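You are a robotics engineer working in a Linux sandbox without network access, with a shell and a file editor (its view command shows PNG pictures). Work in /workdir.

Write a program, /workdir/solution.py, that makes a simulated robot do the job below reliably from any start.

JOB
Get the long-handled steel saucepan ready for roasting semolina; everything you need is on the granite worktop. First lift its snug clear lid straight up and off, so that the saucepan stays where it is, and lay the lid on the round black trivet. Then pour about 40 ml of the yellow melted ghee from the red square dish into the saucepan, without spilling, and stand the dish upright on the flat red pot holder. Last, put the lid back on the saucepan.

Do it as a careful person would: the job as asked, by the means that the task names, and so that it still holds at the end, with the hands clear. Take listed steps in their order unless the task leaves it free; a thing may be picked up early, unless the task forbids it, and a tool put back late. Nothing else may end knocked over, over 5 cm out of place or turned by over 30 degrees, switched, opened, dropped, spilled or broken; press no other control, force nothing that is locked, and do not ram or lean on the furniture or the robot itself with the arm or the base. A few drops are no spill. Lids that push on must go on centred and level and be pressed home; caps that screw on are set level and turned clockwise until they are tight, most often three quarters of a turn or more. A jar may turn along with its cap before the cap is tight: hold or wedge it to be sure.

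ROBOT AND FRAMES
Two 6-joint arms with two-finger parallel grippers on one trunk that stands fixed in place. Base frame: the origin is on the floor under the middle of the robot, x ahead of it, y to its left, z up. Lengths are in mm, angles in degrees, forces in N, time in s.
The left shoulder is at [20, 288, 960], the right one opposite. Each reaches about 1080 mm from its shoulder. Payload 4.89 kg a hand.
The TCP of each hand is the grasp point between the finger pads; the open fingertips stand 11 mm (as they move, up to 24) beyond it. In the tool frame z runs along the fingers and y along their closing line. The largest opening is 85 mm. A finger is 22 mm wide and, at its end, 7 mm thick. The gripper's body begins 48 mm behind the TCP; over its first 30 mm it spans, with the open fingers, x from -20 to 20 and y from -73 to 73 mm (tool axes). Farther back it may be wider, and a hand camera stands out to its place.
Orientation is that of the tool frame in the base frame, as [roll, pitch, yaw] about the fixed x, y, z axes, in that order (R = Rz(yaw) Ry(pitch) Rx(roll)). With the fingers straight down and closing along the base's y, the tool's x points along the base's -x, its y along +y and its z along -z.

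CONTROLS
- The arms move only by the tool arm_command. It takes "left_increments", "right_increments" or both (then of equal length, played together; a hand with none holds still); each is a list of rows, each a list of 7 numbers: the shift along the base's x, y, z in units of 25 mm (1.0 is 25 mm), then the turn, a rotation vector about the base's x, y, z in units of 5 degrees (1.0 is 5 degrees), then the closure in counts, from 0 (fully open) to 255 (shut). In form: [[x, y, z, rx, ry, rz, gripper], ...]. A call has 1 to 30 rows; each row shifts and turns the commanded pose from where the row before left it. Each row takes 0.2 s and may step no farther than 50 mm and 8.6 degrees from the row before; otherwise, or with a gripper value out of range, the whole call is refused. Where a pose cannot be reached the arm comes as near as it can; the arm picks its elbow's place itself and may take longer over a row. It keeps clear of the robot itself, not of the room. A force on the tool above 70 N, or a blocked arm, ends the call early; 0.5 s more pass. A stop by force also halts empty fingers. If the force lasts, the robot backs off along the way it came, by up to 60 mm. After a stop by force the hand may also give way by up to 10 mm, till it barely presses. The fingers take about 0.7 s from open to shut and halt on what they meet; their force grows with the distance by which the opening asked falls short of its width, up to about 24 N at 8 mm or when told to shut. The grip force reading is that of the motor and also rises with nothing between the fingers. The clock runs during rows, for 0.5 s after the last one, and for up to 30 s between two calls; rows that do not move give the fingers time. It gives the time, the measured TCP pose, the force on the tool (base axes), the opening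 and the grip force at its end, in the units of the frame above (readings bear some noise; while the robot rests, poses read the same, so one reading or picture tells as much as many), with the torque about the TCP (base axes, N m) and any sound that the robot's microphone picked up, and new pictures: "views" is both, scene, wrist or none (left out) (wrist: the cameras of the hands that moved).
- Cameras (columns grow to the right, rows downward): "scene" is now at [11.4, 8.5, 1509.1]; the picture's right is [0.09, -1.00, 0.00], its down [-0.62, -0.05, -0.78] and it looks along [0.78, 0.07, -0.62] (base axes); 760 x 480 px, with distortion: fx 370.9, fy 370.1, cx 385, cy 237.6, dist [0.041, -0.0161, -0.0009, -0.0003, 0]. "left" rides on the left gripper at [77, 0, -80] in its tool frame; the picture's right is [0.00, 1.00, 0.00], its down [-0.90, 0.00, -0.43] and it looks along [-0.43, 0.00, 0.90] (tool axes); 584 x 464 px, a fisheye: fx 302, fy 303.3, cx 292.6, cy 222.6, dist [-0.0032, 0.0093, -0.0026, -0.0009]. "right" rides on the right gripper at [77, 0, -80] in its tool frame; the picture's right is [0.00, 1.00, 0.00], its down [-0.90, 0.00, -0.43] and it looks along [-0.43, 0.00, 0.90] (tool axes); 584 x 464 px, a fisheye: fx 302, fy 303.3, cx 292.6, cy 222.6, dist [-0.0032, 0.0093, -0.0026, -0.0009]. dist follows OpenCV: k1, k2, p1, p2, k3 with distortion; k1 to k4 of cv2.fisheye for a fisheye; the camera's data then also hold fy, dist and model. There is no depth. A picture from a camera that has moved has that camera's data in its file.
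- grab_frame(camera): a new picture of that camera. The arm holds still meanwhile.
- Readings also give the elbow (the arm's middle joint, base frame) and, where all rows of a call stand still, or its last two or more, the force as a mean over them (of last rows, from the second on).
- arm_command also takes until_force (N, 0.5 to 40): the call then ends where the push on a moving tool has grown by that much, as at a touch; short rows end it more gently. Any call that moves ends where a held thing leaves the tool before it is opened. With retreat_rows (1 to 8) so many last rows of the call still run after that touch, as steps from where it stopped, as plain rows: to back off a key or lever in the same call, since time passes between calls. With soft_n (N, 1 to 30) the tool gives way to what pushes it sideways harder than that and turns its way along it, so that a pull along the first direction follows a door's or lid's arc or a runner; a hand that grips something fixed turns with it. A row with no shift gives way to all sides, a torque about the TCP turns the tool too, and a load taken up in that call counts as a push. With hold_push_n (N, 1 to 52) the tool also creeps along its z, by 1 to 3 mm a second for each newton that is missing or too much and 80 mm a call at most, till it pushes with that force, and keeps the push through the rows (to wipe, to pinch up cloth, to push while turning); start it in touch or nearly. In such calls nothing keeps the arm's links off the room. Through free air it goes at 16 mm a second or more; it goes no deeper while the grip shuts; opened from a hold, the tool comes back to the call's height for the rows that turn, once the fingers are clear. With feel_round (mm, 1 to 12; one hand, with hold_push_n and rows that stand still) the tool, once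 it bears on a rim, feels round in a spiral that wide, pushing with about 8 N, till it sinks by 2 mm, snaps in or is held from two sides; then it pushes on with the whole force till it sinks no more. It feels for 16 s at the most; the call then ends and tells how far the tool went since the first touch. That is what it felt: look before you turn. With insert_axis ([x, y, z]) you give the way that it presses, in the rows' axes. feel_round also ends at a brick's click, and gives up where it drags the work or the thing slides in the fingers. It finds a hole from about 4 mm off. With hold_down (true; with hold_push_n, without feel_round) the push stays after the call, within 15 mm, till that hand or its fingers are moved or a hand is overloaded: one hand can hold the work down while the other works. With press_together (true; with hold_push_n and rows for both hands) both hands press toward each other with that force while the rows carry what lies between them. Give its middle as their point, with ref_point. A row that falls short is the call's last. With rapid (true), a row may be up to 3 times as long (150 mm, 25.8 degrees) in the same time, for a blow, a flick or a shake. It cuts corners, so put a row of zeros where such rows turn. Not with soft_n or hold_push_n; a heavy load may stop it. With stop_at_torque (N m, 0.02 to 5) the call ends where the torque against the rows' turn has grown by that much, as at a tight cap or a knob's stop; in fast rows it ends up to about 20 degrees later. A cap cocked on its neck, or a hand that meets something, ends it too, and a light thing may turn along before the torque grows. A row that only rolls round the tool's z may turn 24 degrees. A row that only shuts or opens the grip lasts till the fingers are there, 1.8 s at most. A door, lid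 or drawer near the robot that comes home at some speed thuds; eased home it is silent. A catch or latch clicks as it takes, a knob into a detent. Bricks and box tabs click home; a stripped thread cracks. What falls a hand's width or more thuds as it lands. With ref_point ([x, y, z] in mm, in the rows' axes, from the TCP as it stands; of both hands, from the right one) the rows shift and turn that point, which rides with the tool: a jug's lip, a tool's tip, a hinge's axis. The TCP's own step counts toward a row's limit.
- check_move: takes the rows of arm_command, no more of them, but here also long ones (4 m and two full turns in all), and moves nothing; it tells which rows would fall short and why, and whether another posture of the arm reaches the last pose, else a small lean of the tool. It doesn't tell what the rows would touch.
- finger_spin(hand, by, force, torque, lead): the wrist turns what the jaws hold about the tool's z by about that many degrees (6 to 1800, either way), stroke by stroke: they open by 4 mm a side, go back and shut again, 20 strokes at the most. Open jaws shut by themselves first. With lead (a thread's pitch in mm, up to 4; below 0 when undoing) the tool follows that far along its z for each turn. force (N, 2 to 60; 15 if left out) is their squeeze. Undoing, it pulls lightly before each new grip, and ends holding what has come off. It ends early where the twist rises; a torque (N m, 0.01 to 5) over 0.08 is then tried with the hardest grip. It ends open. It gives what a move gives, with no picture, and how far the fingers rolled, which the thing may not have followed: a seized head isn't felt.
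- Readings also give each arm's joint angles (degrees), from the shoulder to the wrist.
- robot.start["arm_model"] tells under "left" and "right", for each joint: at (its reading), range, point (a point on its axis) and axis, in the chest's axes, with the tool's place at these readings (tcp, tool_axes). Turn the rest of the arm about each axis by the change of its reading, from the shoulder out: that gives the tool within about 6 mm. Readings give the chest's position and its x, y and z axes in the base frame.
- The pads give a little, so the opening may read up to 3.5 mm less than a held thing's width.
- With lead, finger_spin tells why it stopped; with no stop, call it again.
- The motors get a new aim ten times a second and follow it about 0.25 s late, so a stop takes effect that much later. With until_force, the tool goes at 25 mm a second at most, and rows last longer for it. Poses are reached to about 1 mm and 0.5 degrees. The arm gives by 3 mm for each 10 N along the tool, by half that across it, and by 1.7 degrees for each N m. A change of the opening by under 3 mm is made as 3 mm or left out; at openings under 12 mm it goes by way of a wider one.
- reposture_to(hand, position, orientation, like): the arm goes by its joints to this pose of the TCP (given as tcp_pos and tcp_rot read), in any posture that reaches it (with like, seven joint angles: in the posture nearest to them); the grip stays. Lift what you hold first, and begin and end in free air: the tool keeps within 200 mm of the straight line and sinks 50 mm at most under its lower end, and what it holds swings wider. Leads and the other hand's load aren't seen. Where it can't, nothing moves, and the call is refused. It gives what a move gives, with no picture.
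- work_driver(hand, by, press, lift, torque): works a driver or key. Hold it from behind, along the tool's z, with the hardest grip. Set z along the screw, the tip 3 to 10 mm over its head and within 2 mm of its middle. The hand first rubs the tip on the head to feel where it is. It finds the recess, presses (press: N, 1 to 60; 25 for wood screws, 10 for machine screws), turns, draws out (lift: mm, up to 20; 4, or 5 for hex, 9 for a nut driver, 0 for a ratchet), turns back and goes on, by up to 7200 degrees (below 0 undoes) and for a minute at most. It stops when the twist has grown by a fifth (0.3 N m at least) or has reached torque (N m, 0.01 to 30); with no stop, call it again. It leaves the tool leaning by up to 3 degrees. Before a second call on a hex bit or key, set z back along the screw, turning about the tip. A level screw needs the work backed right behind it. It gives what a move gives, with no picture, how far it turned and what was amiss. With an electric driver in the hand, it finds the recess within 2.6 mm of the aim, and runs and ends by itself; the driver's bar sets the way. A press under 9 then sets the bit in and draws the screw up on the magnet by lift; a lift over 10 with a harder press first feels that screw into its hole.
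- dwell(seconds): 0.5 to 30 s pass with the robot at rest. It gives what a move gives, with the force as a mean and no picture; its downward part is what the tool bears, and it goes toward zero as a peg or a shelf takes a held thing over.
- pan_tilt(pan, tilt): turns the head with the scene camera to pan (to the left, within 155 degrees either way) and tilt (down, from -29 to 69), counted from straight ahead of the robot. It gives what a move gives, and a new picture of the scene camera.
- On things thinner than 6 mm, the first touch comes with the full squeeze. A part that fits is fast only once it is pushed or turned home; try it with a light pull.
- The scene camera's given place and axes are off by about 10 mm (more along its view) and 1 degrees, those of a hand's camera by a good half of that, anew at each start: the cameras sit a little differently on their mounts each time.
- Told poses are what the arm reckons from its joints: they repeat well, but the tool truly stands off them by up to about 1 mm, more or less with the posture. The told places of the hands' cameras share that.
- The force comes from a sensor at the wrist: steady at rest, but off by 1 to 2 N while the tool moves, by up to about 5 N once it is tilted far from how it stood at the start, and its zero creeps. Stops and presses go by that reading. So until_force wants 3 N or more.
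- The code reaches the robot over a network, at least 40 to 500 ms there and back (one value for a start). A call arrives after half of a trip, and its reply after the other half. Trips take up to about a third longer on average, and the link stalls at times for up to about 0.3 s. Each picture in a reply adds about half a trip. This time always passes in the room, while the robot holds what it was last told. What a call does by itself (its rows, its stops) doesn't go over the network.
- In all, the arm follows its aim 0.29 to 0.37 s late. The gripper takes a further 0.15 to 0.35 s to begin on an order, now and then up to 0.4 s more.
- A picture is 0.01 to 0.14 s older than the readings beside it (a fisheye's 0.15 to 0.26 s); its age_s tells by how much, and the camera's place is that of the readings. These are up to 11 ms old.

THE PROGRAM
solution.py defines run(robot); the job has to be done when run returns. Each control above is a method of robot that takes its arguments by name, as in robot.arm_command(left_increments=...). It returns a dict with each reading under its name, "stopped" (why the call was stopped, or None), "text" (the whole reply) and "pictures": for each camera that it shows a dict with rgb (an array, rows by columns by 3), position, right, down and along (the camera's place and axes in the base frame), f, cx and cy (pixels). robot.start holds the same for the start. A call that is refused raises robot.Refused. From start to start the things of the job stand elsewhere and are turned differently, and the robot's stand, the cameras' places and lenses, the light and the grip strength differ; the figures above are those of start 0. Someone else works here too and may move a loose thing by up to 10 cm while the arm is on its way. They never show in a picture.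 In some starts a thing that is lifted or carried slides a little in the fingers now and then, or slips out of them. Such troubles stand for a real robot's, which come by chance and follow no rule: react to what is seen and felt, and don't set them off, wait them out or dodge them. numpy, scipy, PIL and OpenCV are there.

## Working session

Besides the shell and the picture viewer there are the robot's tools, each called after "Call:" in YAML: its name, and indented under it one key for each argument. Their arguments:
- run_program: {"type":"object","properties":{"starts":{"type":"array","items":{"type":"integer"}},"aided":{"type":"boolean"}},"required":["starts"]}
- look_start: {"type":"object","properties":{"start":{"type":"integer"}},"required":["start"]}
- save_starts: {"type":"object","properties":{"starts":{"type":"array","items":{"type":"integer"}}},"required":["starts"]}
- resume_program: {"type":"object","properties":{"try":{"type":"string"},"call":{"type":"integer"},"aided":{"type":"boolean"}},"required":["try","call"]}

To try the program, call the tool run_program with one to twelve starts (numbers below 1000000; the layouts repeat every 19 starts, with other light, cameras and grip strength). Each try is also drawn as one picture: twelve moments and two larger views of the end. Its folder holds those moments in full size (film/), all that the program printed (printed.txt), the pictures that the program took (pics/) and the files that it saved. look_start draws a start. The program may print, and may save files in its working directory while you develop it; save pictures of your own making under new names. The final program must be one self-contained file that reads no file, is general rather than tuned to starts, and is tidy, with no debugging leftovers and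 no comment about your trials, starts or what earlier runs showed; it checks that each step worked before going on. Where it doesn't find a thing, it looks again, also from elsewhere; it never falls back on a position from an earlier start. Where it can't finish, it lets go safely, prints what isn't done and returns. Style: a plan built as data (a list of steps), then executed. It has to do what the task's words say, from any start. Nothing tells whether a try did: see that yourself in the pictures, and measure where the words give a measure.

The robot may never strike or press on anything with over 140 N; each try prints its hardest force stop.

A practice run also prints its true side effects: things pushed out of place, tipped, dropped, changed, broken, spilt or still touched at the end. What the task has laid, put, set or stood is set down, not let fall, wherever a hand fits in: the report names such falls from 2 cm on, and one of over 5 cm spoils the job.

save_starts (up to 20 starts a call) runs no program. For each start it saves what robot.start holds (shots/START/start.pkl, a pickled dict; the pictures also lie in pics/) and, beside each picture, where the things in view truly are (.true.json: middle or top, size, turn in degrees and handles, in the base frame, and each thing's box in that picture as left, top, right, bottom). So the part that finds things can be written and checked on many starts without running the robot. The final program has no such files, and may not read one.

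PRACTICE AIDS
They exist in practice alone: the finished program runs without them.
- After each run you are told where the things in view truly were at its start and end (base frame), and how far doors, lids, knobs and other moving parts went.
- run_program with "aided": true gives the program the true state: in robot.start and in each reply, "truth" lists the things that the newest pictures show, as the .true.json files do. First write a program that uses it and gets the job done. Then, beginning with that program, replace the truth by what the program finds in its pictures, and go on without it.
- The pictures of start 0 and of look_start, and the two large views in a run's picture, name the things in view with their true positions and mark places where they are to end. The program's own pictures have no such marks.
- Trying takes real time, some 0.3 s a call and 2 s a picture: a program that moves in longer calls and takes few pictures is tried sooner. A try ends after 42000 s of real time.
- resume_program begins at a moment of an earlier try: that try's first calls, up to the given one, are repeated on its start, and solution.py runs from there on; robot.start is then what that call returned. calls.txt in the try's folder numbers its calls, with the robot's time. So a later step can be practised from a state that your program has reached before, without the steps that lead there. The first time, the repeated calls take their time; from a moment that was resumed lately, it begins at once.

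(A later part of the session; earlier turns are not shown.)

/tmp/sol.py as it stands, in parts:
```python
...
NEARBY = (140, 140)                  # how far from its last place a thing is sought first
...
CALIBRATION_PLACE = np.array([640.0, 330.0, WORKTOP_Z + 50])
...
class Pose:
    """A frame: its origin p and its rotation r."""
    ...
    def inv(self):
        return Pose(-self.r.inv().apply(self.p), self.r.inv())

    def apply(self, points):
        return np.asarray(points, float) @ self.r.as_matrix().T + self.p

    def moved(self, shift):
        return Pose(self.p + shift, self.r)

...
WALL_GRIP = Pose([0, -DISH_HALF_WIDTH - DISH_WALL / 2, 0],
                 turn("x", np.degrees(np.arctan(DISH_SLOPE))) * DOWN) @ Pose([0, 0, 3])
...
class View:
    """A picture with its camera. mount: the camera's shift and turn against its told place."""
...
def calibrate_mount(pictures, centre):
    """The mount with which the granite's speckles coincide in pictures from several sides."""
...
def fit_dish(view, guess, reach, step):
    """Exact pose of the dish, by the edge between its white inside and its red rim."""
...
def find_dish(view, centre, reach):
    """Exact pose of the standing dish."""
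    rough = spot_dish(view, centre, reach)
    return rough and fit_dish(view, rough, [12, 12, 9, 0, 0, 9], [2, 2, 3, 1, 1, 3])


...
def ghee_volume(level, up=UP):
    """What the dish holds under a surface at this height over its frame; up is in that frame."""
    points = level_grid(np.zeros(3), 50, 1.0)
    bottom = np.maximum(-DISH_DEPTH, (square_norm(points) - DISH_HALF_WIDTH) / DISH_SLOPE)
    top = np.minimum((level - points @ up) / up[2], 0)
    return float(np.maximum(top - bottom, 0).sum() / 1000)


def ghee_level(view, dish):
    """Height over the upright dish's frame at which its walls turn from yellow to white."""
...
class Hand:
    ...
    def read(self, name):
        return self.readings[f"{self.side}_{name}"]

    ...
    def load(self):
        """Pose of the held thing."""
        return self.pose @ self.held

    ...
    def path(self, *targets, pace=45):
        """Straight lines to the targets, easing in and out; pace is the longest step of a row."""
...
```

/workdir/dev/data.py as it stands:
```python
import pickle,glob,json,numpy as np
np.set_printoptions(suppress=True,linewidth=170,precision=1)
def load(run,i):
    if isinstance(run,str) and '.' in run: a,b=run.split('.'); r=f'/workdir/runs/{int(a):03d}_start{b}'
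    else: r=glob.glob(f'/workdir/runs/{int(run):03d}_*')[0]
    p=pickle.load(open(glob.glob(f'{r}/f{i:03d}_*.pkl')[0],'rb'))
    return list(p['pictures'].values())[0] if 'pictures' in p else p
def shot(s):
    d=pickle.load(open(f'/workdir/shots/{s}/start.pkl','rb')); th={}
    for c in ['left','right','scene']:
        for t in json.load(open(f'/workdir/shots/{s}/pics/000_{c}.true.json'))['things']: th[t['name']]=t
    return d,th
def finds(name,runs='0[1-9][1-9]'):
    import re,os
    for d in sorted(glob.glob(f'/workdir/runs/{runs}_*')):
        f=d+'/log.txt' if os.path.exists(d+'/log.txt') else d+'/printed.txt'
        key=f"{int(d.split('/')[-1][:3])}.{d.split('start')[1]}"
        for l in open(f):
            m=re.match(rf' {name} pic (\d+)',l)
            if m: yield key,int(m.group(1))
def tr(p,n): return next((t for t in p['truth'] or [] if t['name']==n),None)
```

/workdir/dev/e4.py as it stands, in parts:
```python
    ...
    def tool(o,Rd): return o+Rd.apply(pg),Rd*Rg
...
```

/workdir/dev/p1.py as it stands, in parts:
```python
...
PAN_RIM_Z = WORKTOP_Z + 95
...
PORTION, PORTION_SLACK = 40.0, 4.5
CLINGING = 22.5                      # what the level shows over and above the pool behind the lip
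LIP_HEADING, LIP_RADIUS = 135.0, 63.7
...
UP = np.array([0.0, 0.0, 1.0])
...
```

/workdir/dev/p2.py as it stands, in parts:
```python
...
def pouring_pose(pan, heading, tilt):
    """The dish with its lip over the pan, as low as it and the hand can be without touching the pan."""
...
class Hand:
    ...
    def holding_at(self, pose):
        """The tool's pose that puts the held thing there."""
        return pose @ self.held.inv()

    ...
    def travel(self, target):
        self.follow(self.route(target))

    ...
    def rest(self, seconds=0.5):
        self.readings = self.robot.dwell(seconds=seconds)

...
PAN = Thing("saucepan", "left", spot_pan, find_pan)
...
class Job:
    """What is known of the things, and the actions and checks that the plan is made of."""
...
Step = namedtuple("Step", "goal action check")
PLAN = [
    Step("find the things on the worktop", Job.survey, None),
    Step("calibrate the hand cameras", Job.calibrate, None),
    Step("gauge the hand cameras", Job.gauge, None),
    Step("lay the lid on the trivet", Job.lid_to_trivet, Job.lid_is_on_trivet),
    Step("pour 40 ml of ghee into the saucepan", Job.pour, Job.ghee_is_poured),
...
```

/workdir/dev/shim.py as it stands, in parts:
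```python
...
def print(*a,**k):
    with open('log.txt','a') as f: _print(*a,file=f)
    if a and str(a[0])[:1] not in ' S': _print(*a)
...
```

Call:
run_program:
  starts: [1000,1001,1002,1003,1004,1005,1006,1007,1008,1009,1010,1011]

```text
start 1000: the program ran to its end; ended at 246 s after 104 calls; force stops 0; side effects: none; picture: runs/017_start1000/film.png
truly, at the start (base frame, mm): saucepan lid middle [697.0, 90.0, 1015.0], turned 103.0 degrees; trivet middle [663.0, 521.0, 909.0], turned 134.0 degrees; red square dish middle [657.0, -107.0, 926.0], turned -23.0 degrees; saucepan middle [679.0, 171.0, 949.0], turned 103.0 degrees; pot holder middle [653.0, -327.0, 906.0], turned -32.0 degrees
truly, at the end (base frame, mm): saucepan lid middle [697.0, 91.0, 1015.0], turned 103.0 degrees; trivet middle [663.0, 521.0, 909.0], turned 134.0 degrees; red square dish middle [649.0, -337.0, 937.0], turned 0.0 degrees; saucepan middle [679.0, 171.0, 949.0], turned 103.0 degrees; pot holder middle [654.0, -327.0, 906.0], turned -32.0 degrees
truly, parts that move: top baking unit drawer slides from 0 (shut) to 475 (open) mm: 0 at the start, 0 to 0 on the way, 0 at the end; simmer burner knob turns from 0 (shut) to 170 (open) degrees: 0 at the start, 0 to 0 on the way, 0 at the end; second baking unit drawer slides from 0 (shut) to 475 (open) mm: 0 at the start, 0 to 0 on the way, 0 at the end
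pour 40 ml of ghee into the saucepan: not yet as it should be
Done, with 44 ml of ghee poured.

start 1001: the program ran to its end; ended at 250 s after 88 calls; force stops 0; side effects: none; picture: runs/017_start1001/film.png
truly, at the start (base frame, mm): saucepan lid middle [600.0, 100.0, 1015.0], turned -90.0 degrees; trivet middle [623.0, 614.0, 909.0], turned 30.0 degrees; red square dish middle [536.0, -238.0, 926.0], turned 109.0 degrees; saucepan middle [600.0, 17.0, 949.0], turned -90.0 degrees; pot holder middle [668.0, -475.0, 906.0], turned 19.0 degrees
truly, at the end (base frame, mm): saucepan lid middle [601.0, 100.0, 1015.0], turned -89.0 degrees; trivet middle [623.0, 614.0, 909.0], turned 30.0 degrees; red square dish middle [671.0, -488.0, 937.0], turned 90.0 degrees; saucepan middle [600.0, 17.0, 949.0], turned -90.0 degrees; pot holder middle [668.0, -475.0, 906.0], turned 20.0 degrees; simmer burner knob middle [788.0, -631.0, 928.0], turned to 0.0 degrees (shut 0.0, open 170.0); small blue bowl middle [800.0, 380.0, 926.0], turned -90.0 degrees
truly, parts that move: simmer burner knob turns from 0 (shut) to 170 (open) degrees: 0 at the start, 0 to 0 on the way, 0 at the end; top baking unit drawer slides from 0 (shut) to 475 (open) mm: 0 at the start, 0 to 0 on the way, 0 at the end; second baking unit drawer slides from 0 (shut) to 475 (open) mm: 0 at the start, 0 to 0 on the way, 0 at the end; power burner knob turns from 0 (shut) to 170 (open) degrees: 0 at the start, 0 to 0 on the way, 0 at the end
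Done, with 36 ml of ghee poured.

start 1002: the program ran to its end; ended at 204 s after 86 calls; force stops 0; side effects: none; picture: runs/017_start1002/film.png
truly, at the start (base frame, mm): saucepan lid middle [562.0, 183.0, 1015.0], turned -89.0 degrees; trivet middle [646.0, 402.0, 909.0], turned 91.0 degrees; red square dish middle [609.0, -185.0, 926.0], turned -138.0 degrees; saucepan middle [564.0, 100.0, 949.0], turned -89.0 degrees; pot holder middle [682.0, -401.0, 906.0], turned -89.0 degrees
truly, at the end (base frame, mm): saucepan lid middle [561.0, 182.0, 1016.0], turned -89.0 degrees; trivet middle [646.0, 402.0, 909.0], turned 91.0 degrees; red square dish middle [668.0, -399.0, 937.0], turned -180.0 degrees; saucepan middle [564.0, 100.0, 949.0], turned -89.0 degrees; pot holder middle [682.0, -402.0, 906.0], turned -89.0 degrees
truly, parts that move: top baking unit drawer slides from 0 (shut) to 475 (open) mm: 0 at the start, 0 to 0 on the way, 0 at the end; simmer burner knob turns from 0 (shut) to 170 (open) degrees: 0 at the start, 0 to 0 on the way, 0 at the end; second baking unit drawer slides from 0 (shut) to 475 (open) mm: 0 at the start, 0 to 0 on the way, 0 at the end; power burner knob turns from 0 (shut) to 170 (open) degrees: 0 at the start, 0 to 0 on the way, 0 at the end
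Done, with 36 ml of ghee poured.

start 1003: the program ran to its end; ended at 248 s after 86 calls; force stops 0; side effects: none; picture: runs/017_start1003/film.png
truly, at the start (base frame, mm): saucepan lid middle [700.0, 50.0, 1015.0], turned -90.0 degrees; trivet middle [716.0, 542.0, 909.0], turned 99.0 degrees; red square dish middle [661.0, -297.0, 926.0], turned -93.0 degrees; saucepan middle [700.0, -33.0, 949.0], turned -90.0 degrees; pot holder middle [790.0, -528.0, 906.0], turned 82.0 degrees
truly, at the end (base frame, mm): saucepan lid middle [700.0, 49.0, 1015.0], turned -90.0 degrees; trivet middle [716.0, 542.0, 909.0], turned 99.0 degrees; red square dish middle [800.0, -529.0, 937.0], turned -89.0 degrees; saucepan middle [700.0, -33.0, 949.0], turned -90.0 degrees; pot holder middle [790.0, -527.0, 906.0], turned 82.0 degrees
truly, parts that move: top baking unit drawer slides from 0 (shut) to 475 (open) mm: 0 at the start, 0 to 0 on the way, 0 at the end; simmer burner knob turns from 0 (shut) to 170 (open) degrees: 0 at the start, 0 to 0 on the way, 0 at the end; second baking unit drawer slides from 0 (shut) to 475 (open) mm: 0 at the start, 0 to 0 on the way, 0 at the end; power burner knob turns from 0 (shut) to 170 (open) degrees: 0 at the start, 0 to 0 on the way, 0 at the end
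Done, with 36 ml of ghee poured.

start 1004: the program ran to its end; ended at 251 s after 104 calls; force stops 0; side effects: none; picture: runs/017_start1004/film.png
truly, at the start (base frame, mm): saucepan lid middle [664.0, 10.0, 1015.0], turned 98.0 degrees; trivet middle [598.0, 477.0, 909.0], turned -73.0 degrees; red square dish middle [656.0, -185.0, 926.0], turned -84.0 degrees; saucepan middle [652.0, 92.0, 949.0], turned 98.0 degrees; pot holder middle [610.0, -434.0, 906.0], turned -107.0 degrees
truly, at the end (base frame, mm): saucepan lid middle [663.0, 9.0, 1015.0], turned 99.0 degrees; trivet middle [598.0, 477.0, 909.0], turned -73.0 degrees; red square dish middle [597.0, -432.0, 937.0], turned -89.0 degrees; saucepan middle [652.0, 92.0, 949.0], turned 98.0 degrees; pot holder middle [610.0, -434.0, 906.0], turned -107.0 degrees
truly, parts that move: top baking unit drawer slides from 0 (shut) to 475 (open) mm: 0 at the start, 0 to 0 on the way, 0 at the end; simmer burner knob turns from 0 (shut) to 170 (open) degrees: 0 at the start, 0 to 0 on the way, 0 at the end; second baking unit drawer slides from 0 (shut) to 475 (open) mm: 0 at the start, 0 to 0 on the way, 0 at the end; power burner knob turns from 0 (shut) to 170 (open) degrees: 0 at the start, 0 to 0 on the way, 0 at the end
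pour 40 ml of ghee into the saucepan: not yet as it should be
Done, with 38 ml of ghee poured.

start 1005: the program ran to its end; ended at 212 s after 86 calls; force stops 0; side effects: none; picture: runs/017_start1005/film.png
truly, at the start (base frame, mm): saucepan lid middle [698.0, 131.0, 1015.0], turned -97.0 degrees; trivet middle [828.0, 582.0, 909.0], turned 167.0 degrees; red square dish middle [719.0, -223.0, 926.0], turned -130.0 degrees; saucepan middle [688.0, 48.0, 949.0], turned -97.0 degrees; pot holder middle [848.0, -458.0, 906.0], turned -67.0 degrees
truly, at the end (base frame, mm): saucepan lid middle [698.0, 132.0, 1015.0], turned -96.0 degrees; trivet middle [828.0, 582.0, 909.0], turned 167.0 degrees; red square dish middle [834.0, -464.0, 937.0], turned -89.0 degrees; saucepan middle [688.0, 48.0, 949.0], turned -97.0 degrees; pot holder middle [848.0, -458.0, 906.0], turned -66.0 degrees
truly, parts that move: top baking unit drawer slides from 0 (shut) to 475 (open) mm: 0 at the start, 0 to 0 on the way, 0 at the end; simmer burner knob turns from 0 (shut) to 170 (open) degrees: 0 at the start, 0 to 0 on the way, 0 at the end; second baking unit drawer slides from 0 (shut) to 475 (open) mm: 0 at the start, 0 to 0 on the way, 0 at the end; power burner knob turns from 0 (shut) to 170 (open) degrees: 0 at the start, 0 to 0 on the way, 0 at the end
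Done, with 36 ml of ghee poured.

start 1006: the program ran to its end; ended at 233 s after 86 calls; force stops 0; side effects: none; picture: runs/017_start1006/film.png
truly, at the start (base frame, mm): saucepan lid middle [700.0, 100.0, 1015.0], turned -90.0 degrees; trivet middle [687.0, 507.0, 909.0], turned 114.0 degrees; red square dish middle [699.0, -241.0, 926.0], turned -179.0 degrees; saucepan middle [700.0, 17.0, 949.0], turned -90.0 degrees; pot holder middle [837.0, -493.0, 906.0], turned 92.0 degrees
truly, at the end (base frame, mm): saucepan lid middle [700.0, 100.0, 1015.0], turned -89.0 degrees; trivet middle [687.0, 507.0, 909.0], turned 114.0 degrees; red square dish middle [849.0, -492.0, 937.0], turned -179.0 degrees; saucepan middle [700.0, 17.0, 949.0], turned -90.0 degrees; pot holder middle [837.0, -493.0, 906.0], turned 92.0 degrees
truly, parts that move: top baking unit drawer slides from 0 (shut) to 475 (open) mm: 0 at the start, 0 to 0 on the way, 0 at the end; simmer burner knob turns from 0 (shut) to 170 (open) degrees: 0 at the start, 0 to 0 on the way, 0 at the end; second baking unit drawer slides from 0 (shut) to 475 (open) mm: 0 at the start, 0 to 0 on the way, 0 at the end; power burner knob turns from 0 (shut) to 170 (open) degrees: 0 at the start, 0 to 0 on the way, 0 at the end
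Done, with 37 ml of ghee poured.

start 1007: the program ran to its end; ended at 237 s after 102 calls; force stops 0; side effects: none; picture: runs/017_start1007/film.png
truly, at the start (base frame, mm): saucepan lid middle [650.0, 100.0, 1015.0], turned -90.0 degrees; trivet middle [582.0, 545.0, 909.0], turned 79.0 degrees; red square dish middle [577.0, -387.0, 926.0], turned 157.0 degrees; saucepan middle [650.0, 17.0, 949.0], turned -90.0 degrees; pot holder middle [792.0, -469.0, 906.0], turned -7.0 degrees
truly, at the end (base frame, mm): saucepan lid middle [649.0, 100.0, 1015.0], turned -91.0 degrees; trivet middle [582.0, 545.0, 909.0], turned 79.0 degrees; red square dish middle [788.0, -483.0, 937.0], turned -179.0 degrees; saucepan middle [650.0, 17.0, 949.0], turned -90.0 degrees; pot holder middle [793.0, -468.0, 906.0], turned -7.0 degrees
truly, parts that move: top baking unit drawer slides from 0 (shut) to 475 (open) mm: 0 at the start, 0 to 0 on the way, 0 at the end; simmer burner knob turns from 0 (shut) to 170 (open) degrees: 0 at the start, 0 to 0 on the way, 0 at the end; second baking unit drawer slides from 0 (shut) to 475 (open) mm: 0 at the start, 0 to 0 on the way, 0 at the end; power burner knob turns from 0 (shut) to 170 (open) degrees: 0 at the start, 0 to 0 on the way, 0 at the end
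pour 40 ml of ghee into the saucepan: not yet as it should be
Done, with 45 ml of ghee poured.

start 1008: the program ran to its end; ended at 251 s after 104 calls; force stops 0; side effects: none; picture: runs/017_start1008/film.png
truly, at the start (base frame, mm): saucepan lid middle [657.0, 266.0, 1015.0], turned -103.0 degrees; trivet middle [718.0, 561.0, 909.0], turned -175.0 degrees; red square dish middle [649.0, -296.0, 926.0], turned 103.0 degrees; saucepan middle [638.0, 185.0, 949.0], turned -103.0 degrees; pot holder middle [764.0, -493.0, 906.0], turned 10.0 degrees
truly, at the end (base frame, mm): saucepan lid middle [656.0, 265.0, 1015.0], turned -101.0 degrees; trivet middle [718.0, 561.0, 909.0], turned -175.0 degrees; red square dish middle [765.0, -503.0, 937.0], turned 90.0 degrees; saucepan middle [638.0, 185.0, 949.0], turned -103.0 degrees; pot holder middle [765.0, -493.0, 906.0], turned 10.0 degrees
truly, parts that move: top baking unit drawer slides from 0 (shut) to 475 (open) mm: 0 at the start, 0 to 0 on the way, 0 at the end; simmer burner knob turns from 0 (shut) to 170 (open) degrees: 0 at the start, 0 to 0 on the way, 0 at the end; second baking unit drawer slides from 0 (shut) to 475 (open) mm: 0 at the start, 0 to 0 on the way, 0 at the end; power burner knob turns from 0 (shut) to 170 (open) degrees: 0 at the start, 0 to 0 on the way, 0 at the end
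pour 40 ml of ghee into the saucepan: not yet as it should be
Done, with 46 ml of ghee poured.

start 1009: the program ran to its end; ended at 234 s after 97 calls; force stops 0; side effects: none; picture: runs/017_start1009/film.png
truly, at the start (base frame, mm): saucepan lid middle [700.0, 100.0, 1015.0], turned -90.0 degrees; trivet middle [668.0, 360.0, 909.0], turned -173.0 degrees; red square dish middle [657.0, -245.0, 926.0], turned 94.0 degrees; saucepan middle [700.0, 17.0, 949.0], turned -90.0 degrees; pot holder middle [684.0, -488.0, 906.0], turned 25.0 degrees
truly, at the end (base frame, mm): saucepan lid middle [701.0, 99.0, 1015.0], turned -92.0 degrees; trivet middle [668.0, 360.0, 909.0], turned -173.0 degrees; red square dish middle [688.0, -497.0, 937.0], turned 90.0 degrees; saucepan middle [700.0, 17.0, 949.0], turned -90.0 degrees; pot holder middle [684.0, -488.0, 906.0], turned 25.0 degrees
truly, parts that move: top baking unit drawer slides from 0 (shut) to 475 (open) mm: 0 at the start, 0 to 0 on the way, 0 at the end; simmer burner knob turns from 0 (shut) to 170 (open) degrees: 0 at the start, 0 to 0 on the way, 0 at the end; second baking unit drawer slides from 0 (shut) to 475 (open) mm: 0 at the start, 0 to 0 on the way, 0 at the end; power burner knob turns from 0 (shut) to 170 (open) degrees: 0 at the start, 0 to 0 on the way, 0 at the end
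pour 40 ml of ghee into the saucepan: not yet as it should be
Done, with 36 ml of ghee poured.

start 1010: the program ran to its end; ended at 202 s after 86 calls; force stops 0; side effects: none; picture: runs/017_start1010/film.png
truly, at the start (base frame, mm): saucepan lid middle [577.0, 143.0, 1015.0], turned -100.0 degrees; trivet middle [765.0, 566.0, 909.0], turned -168.0 degrees; red square dish middle [617.0, -234.0, 926.0], turned -76.0 degrees; saucepan middle [563.0, 61.0, 949.0], turned -100.0 degrees; pot holder middle [540.0, -474.0, 906.0], turned -5.0 degrees; small white bowl middle [800.0, 240.0, 926.0], turned -90.0 degrees
truly, at the end (base frame, mm): saucepan lid middle [577.0, 143.0, 1015.0], turned -100.0 degrees; trivet middle [765.0, 566.0, 909.0], turned -168.0 degrees; red square dish middle [537.0, -487.0, 937.0], turned -89.0 degrees; saucepan middle [563.0, 61.0, 949.0], turned -100.0 degrees; pot holder middle [540.0, -473.0, 906.0], turned -5.0 degrees; simmer burner knob middle [788.0, -631.0, 928.0], turned to 0.0 degrees (shut 0.0, open 170.0); small blue bowl middle [800.0, 380.0, 926.0], turned -90.0 degrees
truly, parts that move: simmer burner knob turns from 0 (shut) to 170 (open) degrees: 0 at the start, 0 to 0 on the way, 0 at the end; top baking unit drawer slides from 0 (shut) to 475 (open) mm: 0 at the start, 0 to 0 on the way, 0 at the end; second baking unit drawer slides from 0 (shut) to 475 (open) mm: 0 at the start, 0 to 0 on the way, 0 at the end; power burner knob turns from 0 (shut) to 170 (open) degrees: 0 at the start, 0 to 0 on the way, 0 at the end
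Done, with 36 ml of ghee poured.

start 1011: the program ran to its end; ended at 287 s after 120 calls; force stops 0; side effects: none; picture: runs/017_start1011/film.png
truly, at the start (base frame, mm): saucepan lid middle [650.0, 150.0, 1015.0], turned -90.0 degrees; trivet middle [590.0, 429.0, 909.0], turned 90.0 degrees; red square dish middle [612.0, -196.0, 926.0], turned 164.0 degrees; saucepan middle [650.0, 67.0, 949.0], turned -90.0 degrees; pot holder middle [592.0, -441.0, 906.0], turned -167.0 degrees
truly, at the end (base frame, mm): saucepan lid middle [650.0, 151.0, 1015.0], turned -95.0 degrees; trivet middle [590.0, 429.0, 909.0], turned 90.0 degrees; red square dish middle [589.0, -428.0, 937.0], turned 179.0 degrees; saucepan middle [650.0, 67.0, 949.0], turned -90.0 degrees; pot holder middle [592.0, -441.0, 906.0], turned -167.0 degrees
truly, parts that move: top baking unit drawer slides from 0 (shut) to 475 (open) mm: 0 at the start, 0 to 0 on the way, 0 at the end; simmer burner knob turns from 0 (shut) to 170 (open) degrees: 0 at the start, 0 to 0 on the way, 0 at the end; second baking unit drawer slides from 0 (shut) to 475 (open) mm: 0 at the start, 0 to 0 on the way, 0 at the end; power burner knob turns from 0 (shut) to 170 (open) degrees: 0 at the start, 0 to 0 on the way, 0 at the end
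pour 40 ml of ghee into the saucepan: not yet as it should be
put the lid back on the saucepan: the left hand stopped short: stopped in row 6 (left hand): the held thing left the tool; the commanded pose is now the measured one
Done, with 42 ml of ghee poured.
```

```bash
cd /workdir; ls runs/017_start1000 runs/017_start1000/film; ls runs/017_start1000/pics | tr '\n' ' '; cat runs/017_start1000/pics/$(ls runs/017_start1000/pics | grep right.json | tail -1); head -c 1500 runs/017_start1000/calls.txt; cat runs/017_start1000/printed.txt
```

```text
runs/017_start1000:
calls.txt
film
film.png
pics
printed.txt
solution.py

runs/017_start1000/film:
00_0s.png
01_9s.png
02_18s.png
03_39s.png
04_57s.png
05_77s.png
06_103s.png
07_124s.png
08_149s.png
09_180s.png
10_215s.png
11_246s.png
000_left.json 000_left.png 000_right.json 000_right.png 000_scene.json 000_scene.png 004_scene.json 004_scene.png 005_scene.json 005_scene.png 006_scene.json 006_scene.png 007_scene.json 007_scene.png 008_left.json 008_left.png 009_left.json 009_left.png 011_left.json 011_left.png 012_left.json 012_left.png 015_right.json 015_right.png 017_right.json 017_right.png 018_right.json 018_right.png 020_right.json 020_right.png 023_left.json 023_left.png 025_left.json 025_left.png 028_right.json 028_right.png 031_left.json 031_left.png 032_left.json 032_left.png 041_left.json 041_left.png 042_left.json 042_left.png 044_left.json 044_left.png 045_left.json 045_left.png 046_left.json 046_left.png 053_left.json 053_left.png 056_right.json 056_right.png 057_right.json 057_right.png 062_right.json 062_right.png 067_left.json 067_left.png 073_right.json 073_right.png 074_right.json 074_right.png 075_right.json 075_right.png 083_right.json 083_right.png 087_left.json 087_left.png 092_right.json 092_right.png 094_right.json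 094_right.png 095_right.json 095_right.png 102_right.json 102_right.png 103_right.json 103_right.png 105_right.json 105_right.png 110_right.json 110_right.png 112_left.json 112_left.png 113_left.json 113_left.png 121_left.json 121_left.png 122_left.json 122_left.png 123_left.json 123_left.png 125_left.json 125_left.png 130_left.json 130_left.png {"position": [569.6, -429.8, 1173.8], "right": [-0.0027, 0.9824, 0.1872], "down": [0.9039, -0.0777, 0.4206], "along": [0.4278, 0.1703, -0.8878], "f": 302.0, "cx": 292.6, "cy": 222.6, "fy": 303.3, "dist": [-0.0032, 0.0093, -0.0026, -0.0009], "model": "fisheye", "age_s": 0.218}1 2.9 s arm_command
2 6.1 s arm_command
3 7.3 s pan_tilt
4 8.8 s pan_tilt
5 10.2 s pan_tilt
6 11.5 s pan_tilt
7 15.1 s arm_command
8 18.4 s arm_command
9 21.8 s arm_command
10 25.4 s arm_command
11 27.8 s arm_command
12 32.7 s arm_command
13 36.1 s arm_command
14 39.5 s arm_command
15 43.1 s arm_command
16 45.5 s arm_command
17 51.0 s arm_command
18 52.8 s arm_command
19 56.6 s arm_command
20 60.0 s arm_command
21 63.4 s arm_command
22 67.2 s arm_command
23 69.7 s arm_command
24 71.2 s arm_command
25 73.3 s arm_command
26 74.4 s dwell
27 76.6 s arm_command
28 79.2 s arm_command
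29 80.2 s dwell
30 81.6 s arm_command
31 85.9 s arm_command
32 87.8 s arm_command
33 89.6 s arm_command
34 91.3 s arm_command
35 93.2 s arm_command
36 95.0 s arm_command
37 96.8 s arm_command
38 98.5 s arm_command
39 99.9 s arm_command
40 102.7 s arm_command
41 106.1 s arm_command
42 108.5 s arm_command
43 110.0 s arm_command
44 112.7 s arm_command
45 114.0 s arm_command
46 116.4 s arm_command
47 118.9 s arm_command
48 119.0 s check_move
49 121.1 s arm_command
50 124.5 s arm_command
51 128.3 s arm_command
52 129.2 s arm_command
53 132.3 s dwell
54 133.4 s arm_command
55 136.4 s arm_command
56 141.1 s arm_command
57 142.5 s arm_command
58 145.6 s dwell
59 148.6 s arm_command
60 149.5 s arm_command
61 152.6 s dwell
62 153.7 s arm_command
63 154.9 s arm_command
64 154.9 s check_move
65 155.9 s arm_command
66 159.2 s arm_command
67 163.4 s arm_command
68 164.4 s arm_command
69 167.5 s dwell
70 168.6 s arm_pour 40 ml of ghee into the saucepan: not yet as it should be
Done, with 44 ml of ghee poured.
```

View /workdir/runs/017_start1011/film.png

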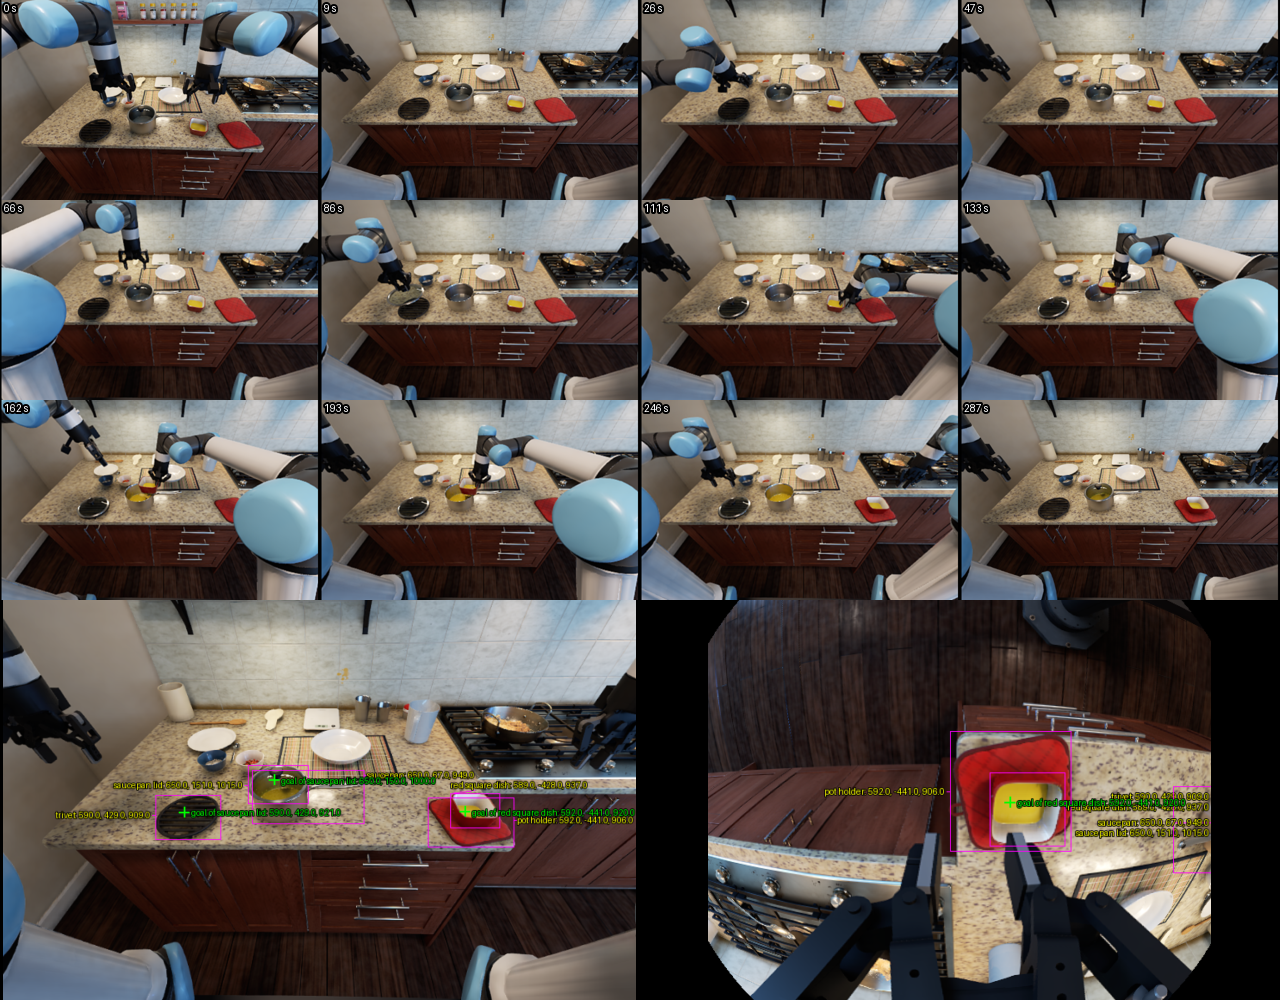

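```bash
cd /workdir; cat > dev/amounts.py <<'EOF'
import sys,glob,json; sys.path[:0]=['/tmp','/workdir/dev']
from sol import *
from PIL import Image
def pic(f):
    p=json.load(open(f)); p['rgb']=np.array(Image.open(f[:-5]+'.png').convert('RGB')); return p
CAM=Pose([77,0,-80],Rotation.from_matrix(np.column_stack([[0,1,0],[-0.902,0,-0.431],[-0.431,0,0.902]])))
for d in sorted(glob.glob(f'/workdir/runs/{sys.argv[1]}_*')):
    fs=sorted(glob.glob(d+'/pics/*_right.json')); P=[pic(f) for f in fs[1:]]
    mount=calibrate_mount(P[:4],CALIBRATION_PLACE*[1,-1,1]); out=[]; std=[]
    for k,p in enumerate(P[4:]):
        view=View(p,mount); tool=View(p).camera@CAM.inv()
        dish=fit_dish(view,tool@WALL_GRIP.inv().moved([0,0,3]),[9,4,12,0,10],[1.5,2,1.5,1,2,1]); tag='h'
        if dish is None or k<2 or k==len(P)-5:
            dish=find_dish(view,tool.apply([0,50,100]),NEARBY); tag='s'
        if dish is None: out.append('?'); continue
        if dish.tilt>5: out.append(f'<{dish.tilt:.0f}>'); continue
        l=ghee_level(view,dish); v=None if l is None else ghee_volume(l); out.append(tag+('None' if v is None else f'{v:.1f}'))
        if tag=='s' and v: std.append(v)
    print(d[-4:],' '.join(out),'| standing: %.1f'%(np.median(std[:-1])-std[-1]),'|',open(d+'/printed.txt').read().split('\n')[-2][:20])
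EOF
time python dev/amounts.py 017
```

```text
1000 s85.1 s83.7 <42> h81.2 h82.5 <30> <50> h49.2 h48.8 <42> <53> h38.6 h36.7 h36.4 s41.6 | standing: 42.8 | Done, with 44 ml of 
1001 s84.0 s85.7 <22> h85.4 h89.3 <29> <46> h53.3 h57.2 h52.4 s47.5 | standing: 37.4 | Done, with 36 ml of 
1002 s81.8 s81.5 <30> h74.5 h79.6 <31> <52> h43.7 h45.5 h42.8 s41.0 | standing: 40.7 | Done, with 36 ml of 
1003 s83.7 s86.5 <15> h86.1 h88.3 <30> <47> h52.1 h57.3 h51.9 s50.0 | standing: 35.1 | Done, with 36 ml of 
1004 s77.0 s83.6 s80.8 <21> h82.7 h86.4 <30> <49> h51.1 h49.4 <40> <49> h46.4 h43.4 h33.5 h40.2 s45.0 | standing: 35.8 | Done, with 38 ml of 
1005 s84.1 s83.8 <18> h83.1 h84.0 <31> <49> h48.4 h47.2 h48.4 s46.0 | standing: 37.9 | Done, with 36 ml of 
1006 s84.8 s84.8 <52> h87.9 h87.7 <29> <47> h50.6 h51.7 h50.8 s44.7 | standing: 40.0 | Done, with 37 ml of 
1007 s80.2 s80.6 <13> h80.9 h81.4 <31> <50> h46.5 h46.5 <42> <52> h36.6 h37.3 h35.6 s40.8 | standing: 39.5 | Done, with 45 ml of 
1008 s71.5 s74.9 <16> h76.0 h79.0 <31> <52> h44.7 h44.7 <43> <52> h32.7 hNone h36.7 s35.0 | standing: 38.3 | Done, with 46 ml of 
1009 s82.2 s84.5 <13> h85.1 h86.3 <29> <48> h51.5 h50.6 h50.3 h49.8 h49.9 s44.6 | standing: 38.8 | Done, with 36 ml of 
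1010 s81.7 s83.6 <11> h84.3 h88.4 <30> <46> h53.2 h50.0 h49.2 s47.4 | standing: 35.3 | Done, with 36 ml of 
1011 s79.5 s78.5 <12> h79.0 h79.4 <31> <52> h45.0 h45.2 <44> <54> hNone hNone h37.3 h35.3 h39.0 s33.5 | standing: 45.6 | Done, with 42 ml of 
real	2m8.049s
user	2m2.695s
sys	0m9.113s
```

```bash
cd /workdir; for f in dev/e1.py dev/e2.py dev/e3.py dev/e4.py dev/x1.py; do echo == $f; head -c 700 $f; echo; done; python - <<'EOF'
import sys; sys.path.insert(0,'dev')
from data import *
p=load('14.124',32)
for t in p['truth']: print(t)
EOF
```

```text
== dev/e1.py
def run(robot):
    b=B(robot)
    print(robot.start.keys()); print(robot.start['truth'])
    lid=np.array(b.truth['saucepan lid']['centre']); d=np.array(b.truth['red square dish']['centre'])
    rep=b.pic('scene'); print(rep.keys(), rep['text'])
    b.go('left',[lid[0],lid[1],1180],down(180)); b.show('left'); b.pic('left')
    b.go('right',[d[0],d[1],1100],down(180)); b.show('right'); b.pic('right')
    b.go('right',[d[0]+40,d[1],1010],down(180)); b.show('right'); b.pic('right')
    b.go('right',[d[0]-100,d[1],1000],rpy([180,0,180])); b.show('right'); b.pic('right')
    b.go('left',[lid[0],lid[1],1090],down(180)); b.show('left'); b.pic('left')
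    b.go('left',[lid[0],lid[1],1036],down(180),
== dev/e2.py
def run(robot):
    b=B(robot)
    lid=np.array(b.truth['saucepan lid']['centre']); D=b.truth['red square dish']; d=np.array(D['centre'])
    for yaw,dist,lean in [(0,330,-20),(-70,260,-20),(50,260,-20),(-20,230,0),(-20,230,20)]:
        view(b,'left',[lid[0],lid[1],1000],dist,yaw,lean)
    b.go('left',[500,350,1200],down(180))
    for yaw,dist,lean in [(0,330,-20),(70,260,-20),(-50,260,-20),(-23,170,-30),(-23,170,-10),(-23,190,15),(67,190,15),(22,190,15),(-23,240,45)]:
        view(b,'right',[d[0],d[1],940],dist,yaw,lean)
    yaw=(D['yaw']+45)%90-45
    R=Rz(yaw)*down(180)
    p=d+Rz(yaw).apply([0,-51,0])
    b.go('right',b.pos('right')+[0,0,60])
    b.g('right',150)
    b.go('right',[p[0],
== dev/e3.py
def run(robot):
    b=B(robot)
    lid=np.array(b.truth['saucepan lid']['centre']); D=b.truth['red square dish']; d=np.array(D['centre']); d[2]=952
    lid_off(b)
    yaw=(D['yaw']+45)%90-45
    Rg=Rx(11)*down(180); pg=np.array([0,-52,0.])
    def tool(o,Rd): return o+Rd.apply(pg),Rd*Rg
    b.g('right',150)
    p,R=tool(d,Rz(yaw))
    b.go('right',p-R.apply([0,0,70]),R); b.pic('right')
    b.go('right',p,R,until_force=5); b.show('right'); b.pic('right')
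    b.g('right',255); b.show('right','grip'); b.pic('right','grip')
    b.go('right',p+[0,0,125],mm=12); b.weigh('right');b.pic('right','lifted'); print(b.truth['red square dish'])
    lip=np.array([0,51,0.]); head=40
    def pour(t):
       
== dev/e4.py
def run(robot):
    b=B(robot)
    lid=np.array(b.truth['saucepan lid']['centre']); D=b.truth['red square dish']; d=np.array(D['centre']); d[2]=952
    lid_off(b)
    b.go('left',[450,500,1200])
    yaw=(D['yaw']+45)%90-45
    Rg=Rx(11)*down(180); pg=np.array([0,-52,0.])
    def tool(o,Rd): return o+Rd.apply(pg),Rd*Rg
    for y,dist,lean in [(0,330,-20),(70,260,-20),(0,200,10)]:
        view(b,'right',[d[0],d[1],940],dist,y,lean)
    b.g('right',190)
    p,R=tool(d,Rz(yaw))
    b.go('right',p-R.apply([0,0,70]),R); b.pic('right','above')
    b.go('right',p,R,until_force=5)
    def fz():
        b.upd(robot.dwell(seconds=3)); return b.last['right_mean force'][2]
    def cycles(tag,n=4):
      
== dev/x1.py
def _exp(self):
    h=self.left
    def tr(): return {k:(t['centre'],t['tilt'],t.get('foot_top_z'),t['handles'][0][2]) for k,t in self.robot.truth.items() if 'saucepan' in k}
    v=self.locate(LID,self.over_knob(50)); f=fit_lid(v,self.places[LID],[],[1]*5)[0]; print('  FIRST',f.p,f.r.as_rotvec(degrees=True),tr())
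    for off,mode in [((0,0),0),((2,0),0),((0,3),0),((-4,0),0),((0,-6),0),((4,0),1),((-9,0),1)]:
        print('OFFSET',off,mode)
        self.places[PAN]=Pose(np.append(_true('saucepan')[:2],995))
        self.take_lid()
        self.locate(PAN, self.over_lid_seat(75))
        seat=self.places[PAN].at_height(997).moved([*off,0])
        self.check_lid_in_hand(h.path(h.holding_at(sea
{'name': 'saucepan lid', 'centre': [685.0, 565.0, 947.0], 'size': [180.0, 180.0, 58.0], 'yaw': 97.0, 'tilt': 0, 'foot_top_z': [918.0, 976.0], 'handles': [[685.0, 565.0, 970.0]]}
{'name': 'trivet', 'centre': [681.0, 562.0, 909.0], 'size': [180.0, 180.0, 18.0], 'yaw': 108.0, 'tilt': 0, 'foot_top_z': [900.0, 918.0]}
{'name': 'red square dish', 'centre': [583.0, -59.0, 1035.0], 'size': [108.0, 108.0, 53.0], 'yaw': -8.0, 'tilt': 0, 'foot_top_z': [1008.0, 1062.0]}
{'name': 'saucepan', 'centre': [578.0, 85.0, 949.0], 'size': [344.0, 178.0, 97.0], 'yaw': 96.0, 'tilt': 0, 'foot_top_z': [900.0, 997.0], 'handles': [[567.0, 193.0, 985.0]]}
{'name': 'pot holder', 'centre': [600.0, -486.0, 906.0], 'size': [182.0, 201.0, 12.0], 'yaw': 174.0, 'tilt': 0, 'foot_top_z': [900.0, 912.0]}
{'name': 'top baking unit drawer', 'centre': [687.0, -260.0, 779.0], 'handles': [[442.0, -260.0, 797.0]], 'moves': 'slides', 'axis': [-1.0, 0.0, 0.0], 'now': 0.0, 'shut_open': [0.0, 475.0]}
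{'name': 'wide white bowl', 'centre': [885.0, -100.0, 932.0], 'size': [236.0, 232.0, 61.0], 'yaw': -90.0, 'tilt': 0, 'foot_top_z': [902.0, 963.0]}
{'name': 'bamboo placemat', 'centre': [885.0, -80.0, 901.0], 'corners': [[1050.0, -306.0, 902.0], [1038.0, 154.0, 902.0], [719.0, 147.0, 902.0], [731.0, -313.0, 902.0]], 'top_z': 902.0, 'own_corners': [[719.0, 147.0, 902.0], [731.0, -313.0, 902.0], [1050.0, -306.0, 902.0], [1038.0, 154.0, 902.0]], 'lies_open': 1.0}
{'name': 'small white bowl', 'centre': [800.0, 240.0, 926.0], 'size': [104.0, 101.0, 53.0], 'yaw': -90.0, 'tilt': 0, 'foot_top_z': [900.0, 953.0]}
```

```bash
cd /workdir; sed -i 's/^CLINGING = 22.5 /CLINGING = 26.0 /' dev/p1.py; cat > dev/x2.py <<'EOF'

def _bring(self):
    hand=self.right; pan=self.places[PAN]=Pose([640,-380,PAN_RIM_Z])
    hand.travel(hand.holding_at(pouring_pose(pan,0,0).moved(10*UP))); hand.rest(7)
    return 0
Job.bring_dish_over_pan=_bring
PLAN[3:]=[Step("pour",Job.pour,None)]
EOF
cat dev/p1.py dev/p2.py dev/shim.py dev/x2.py > solution.py
```

```text
(no output)
```

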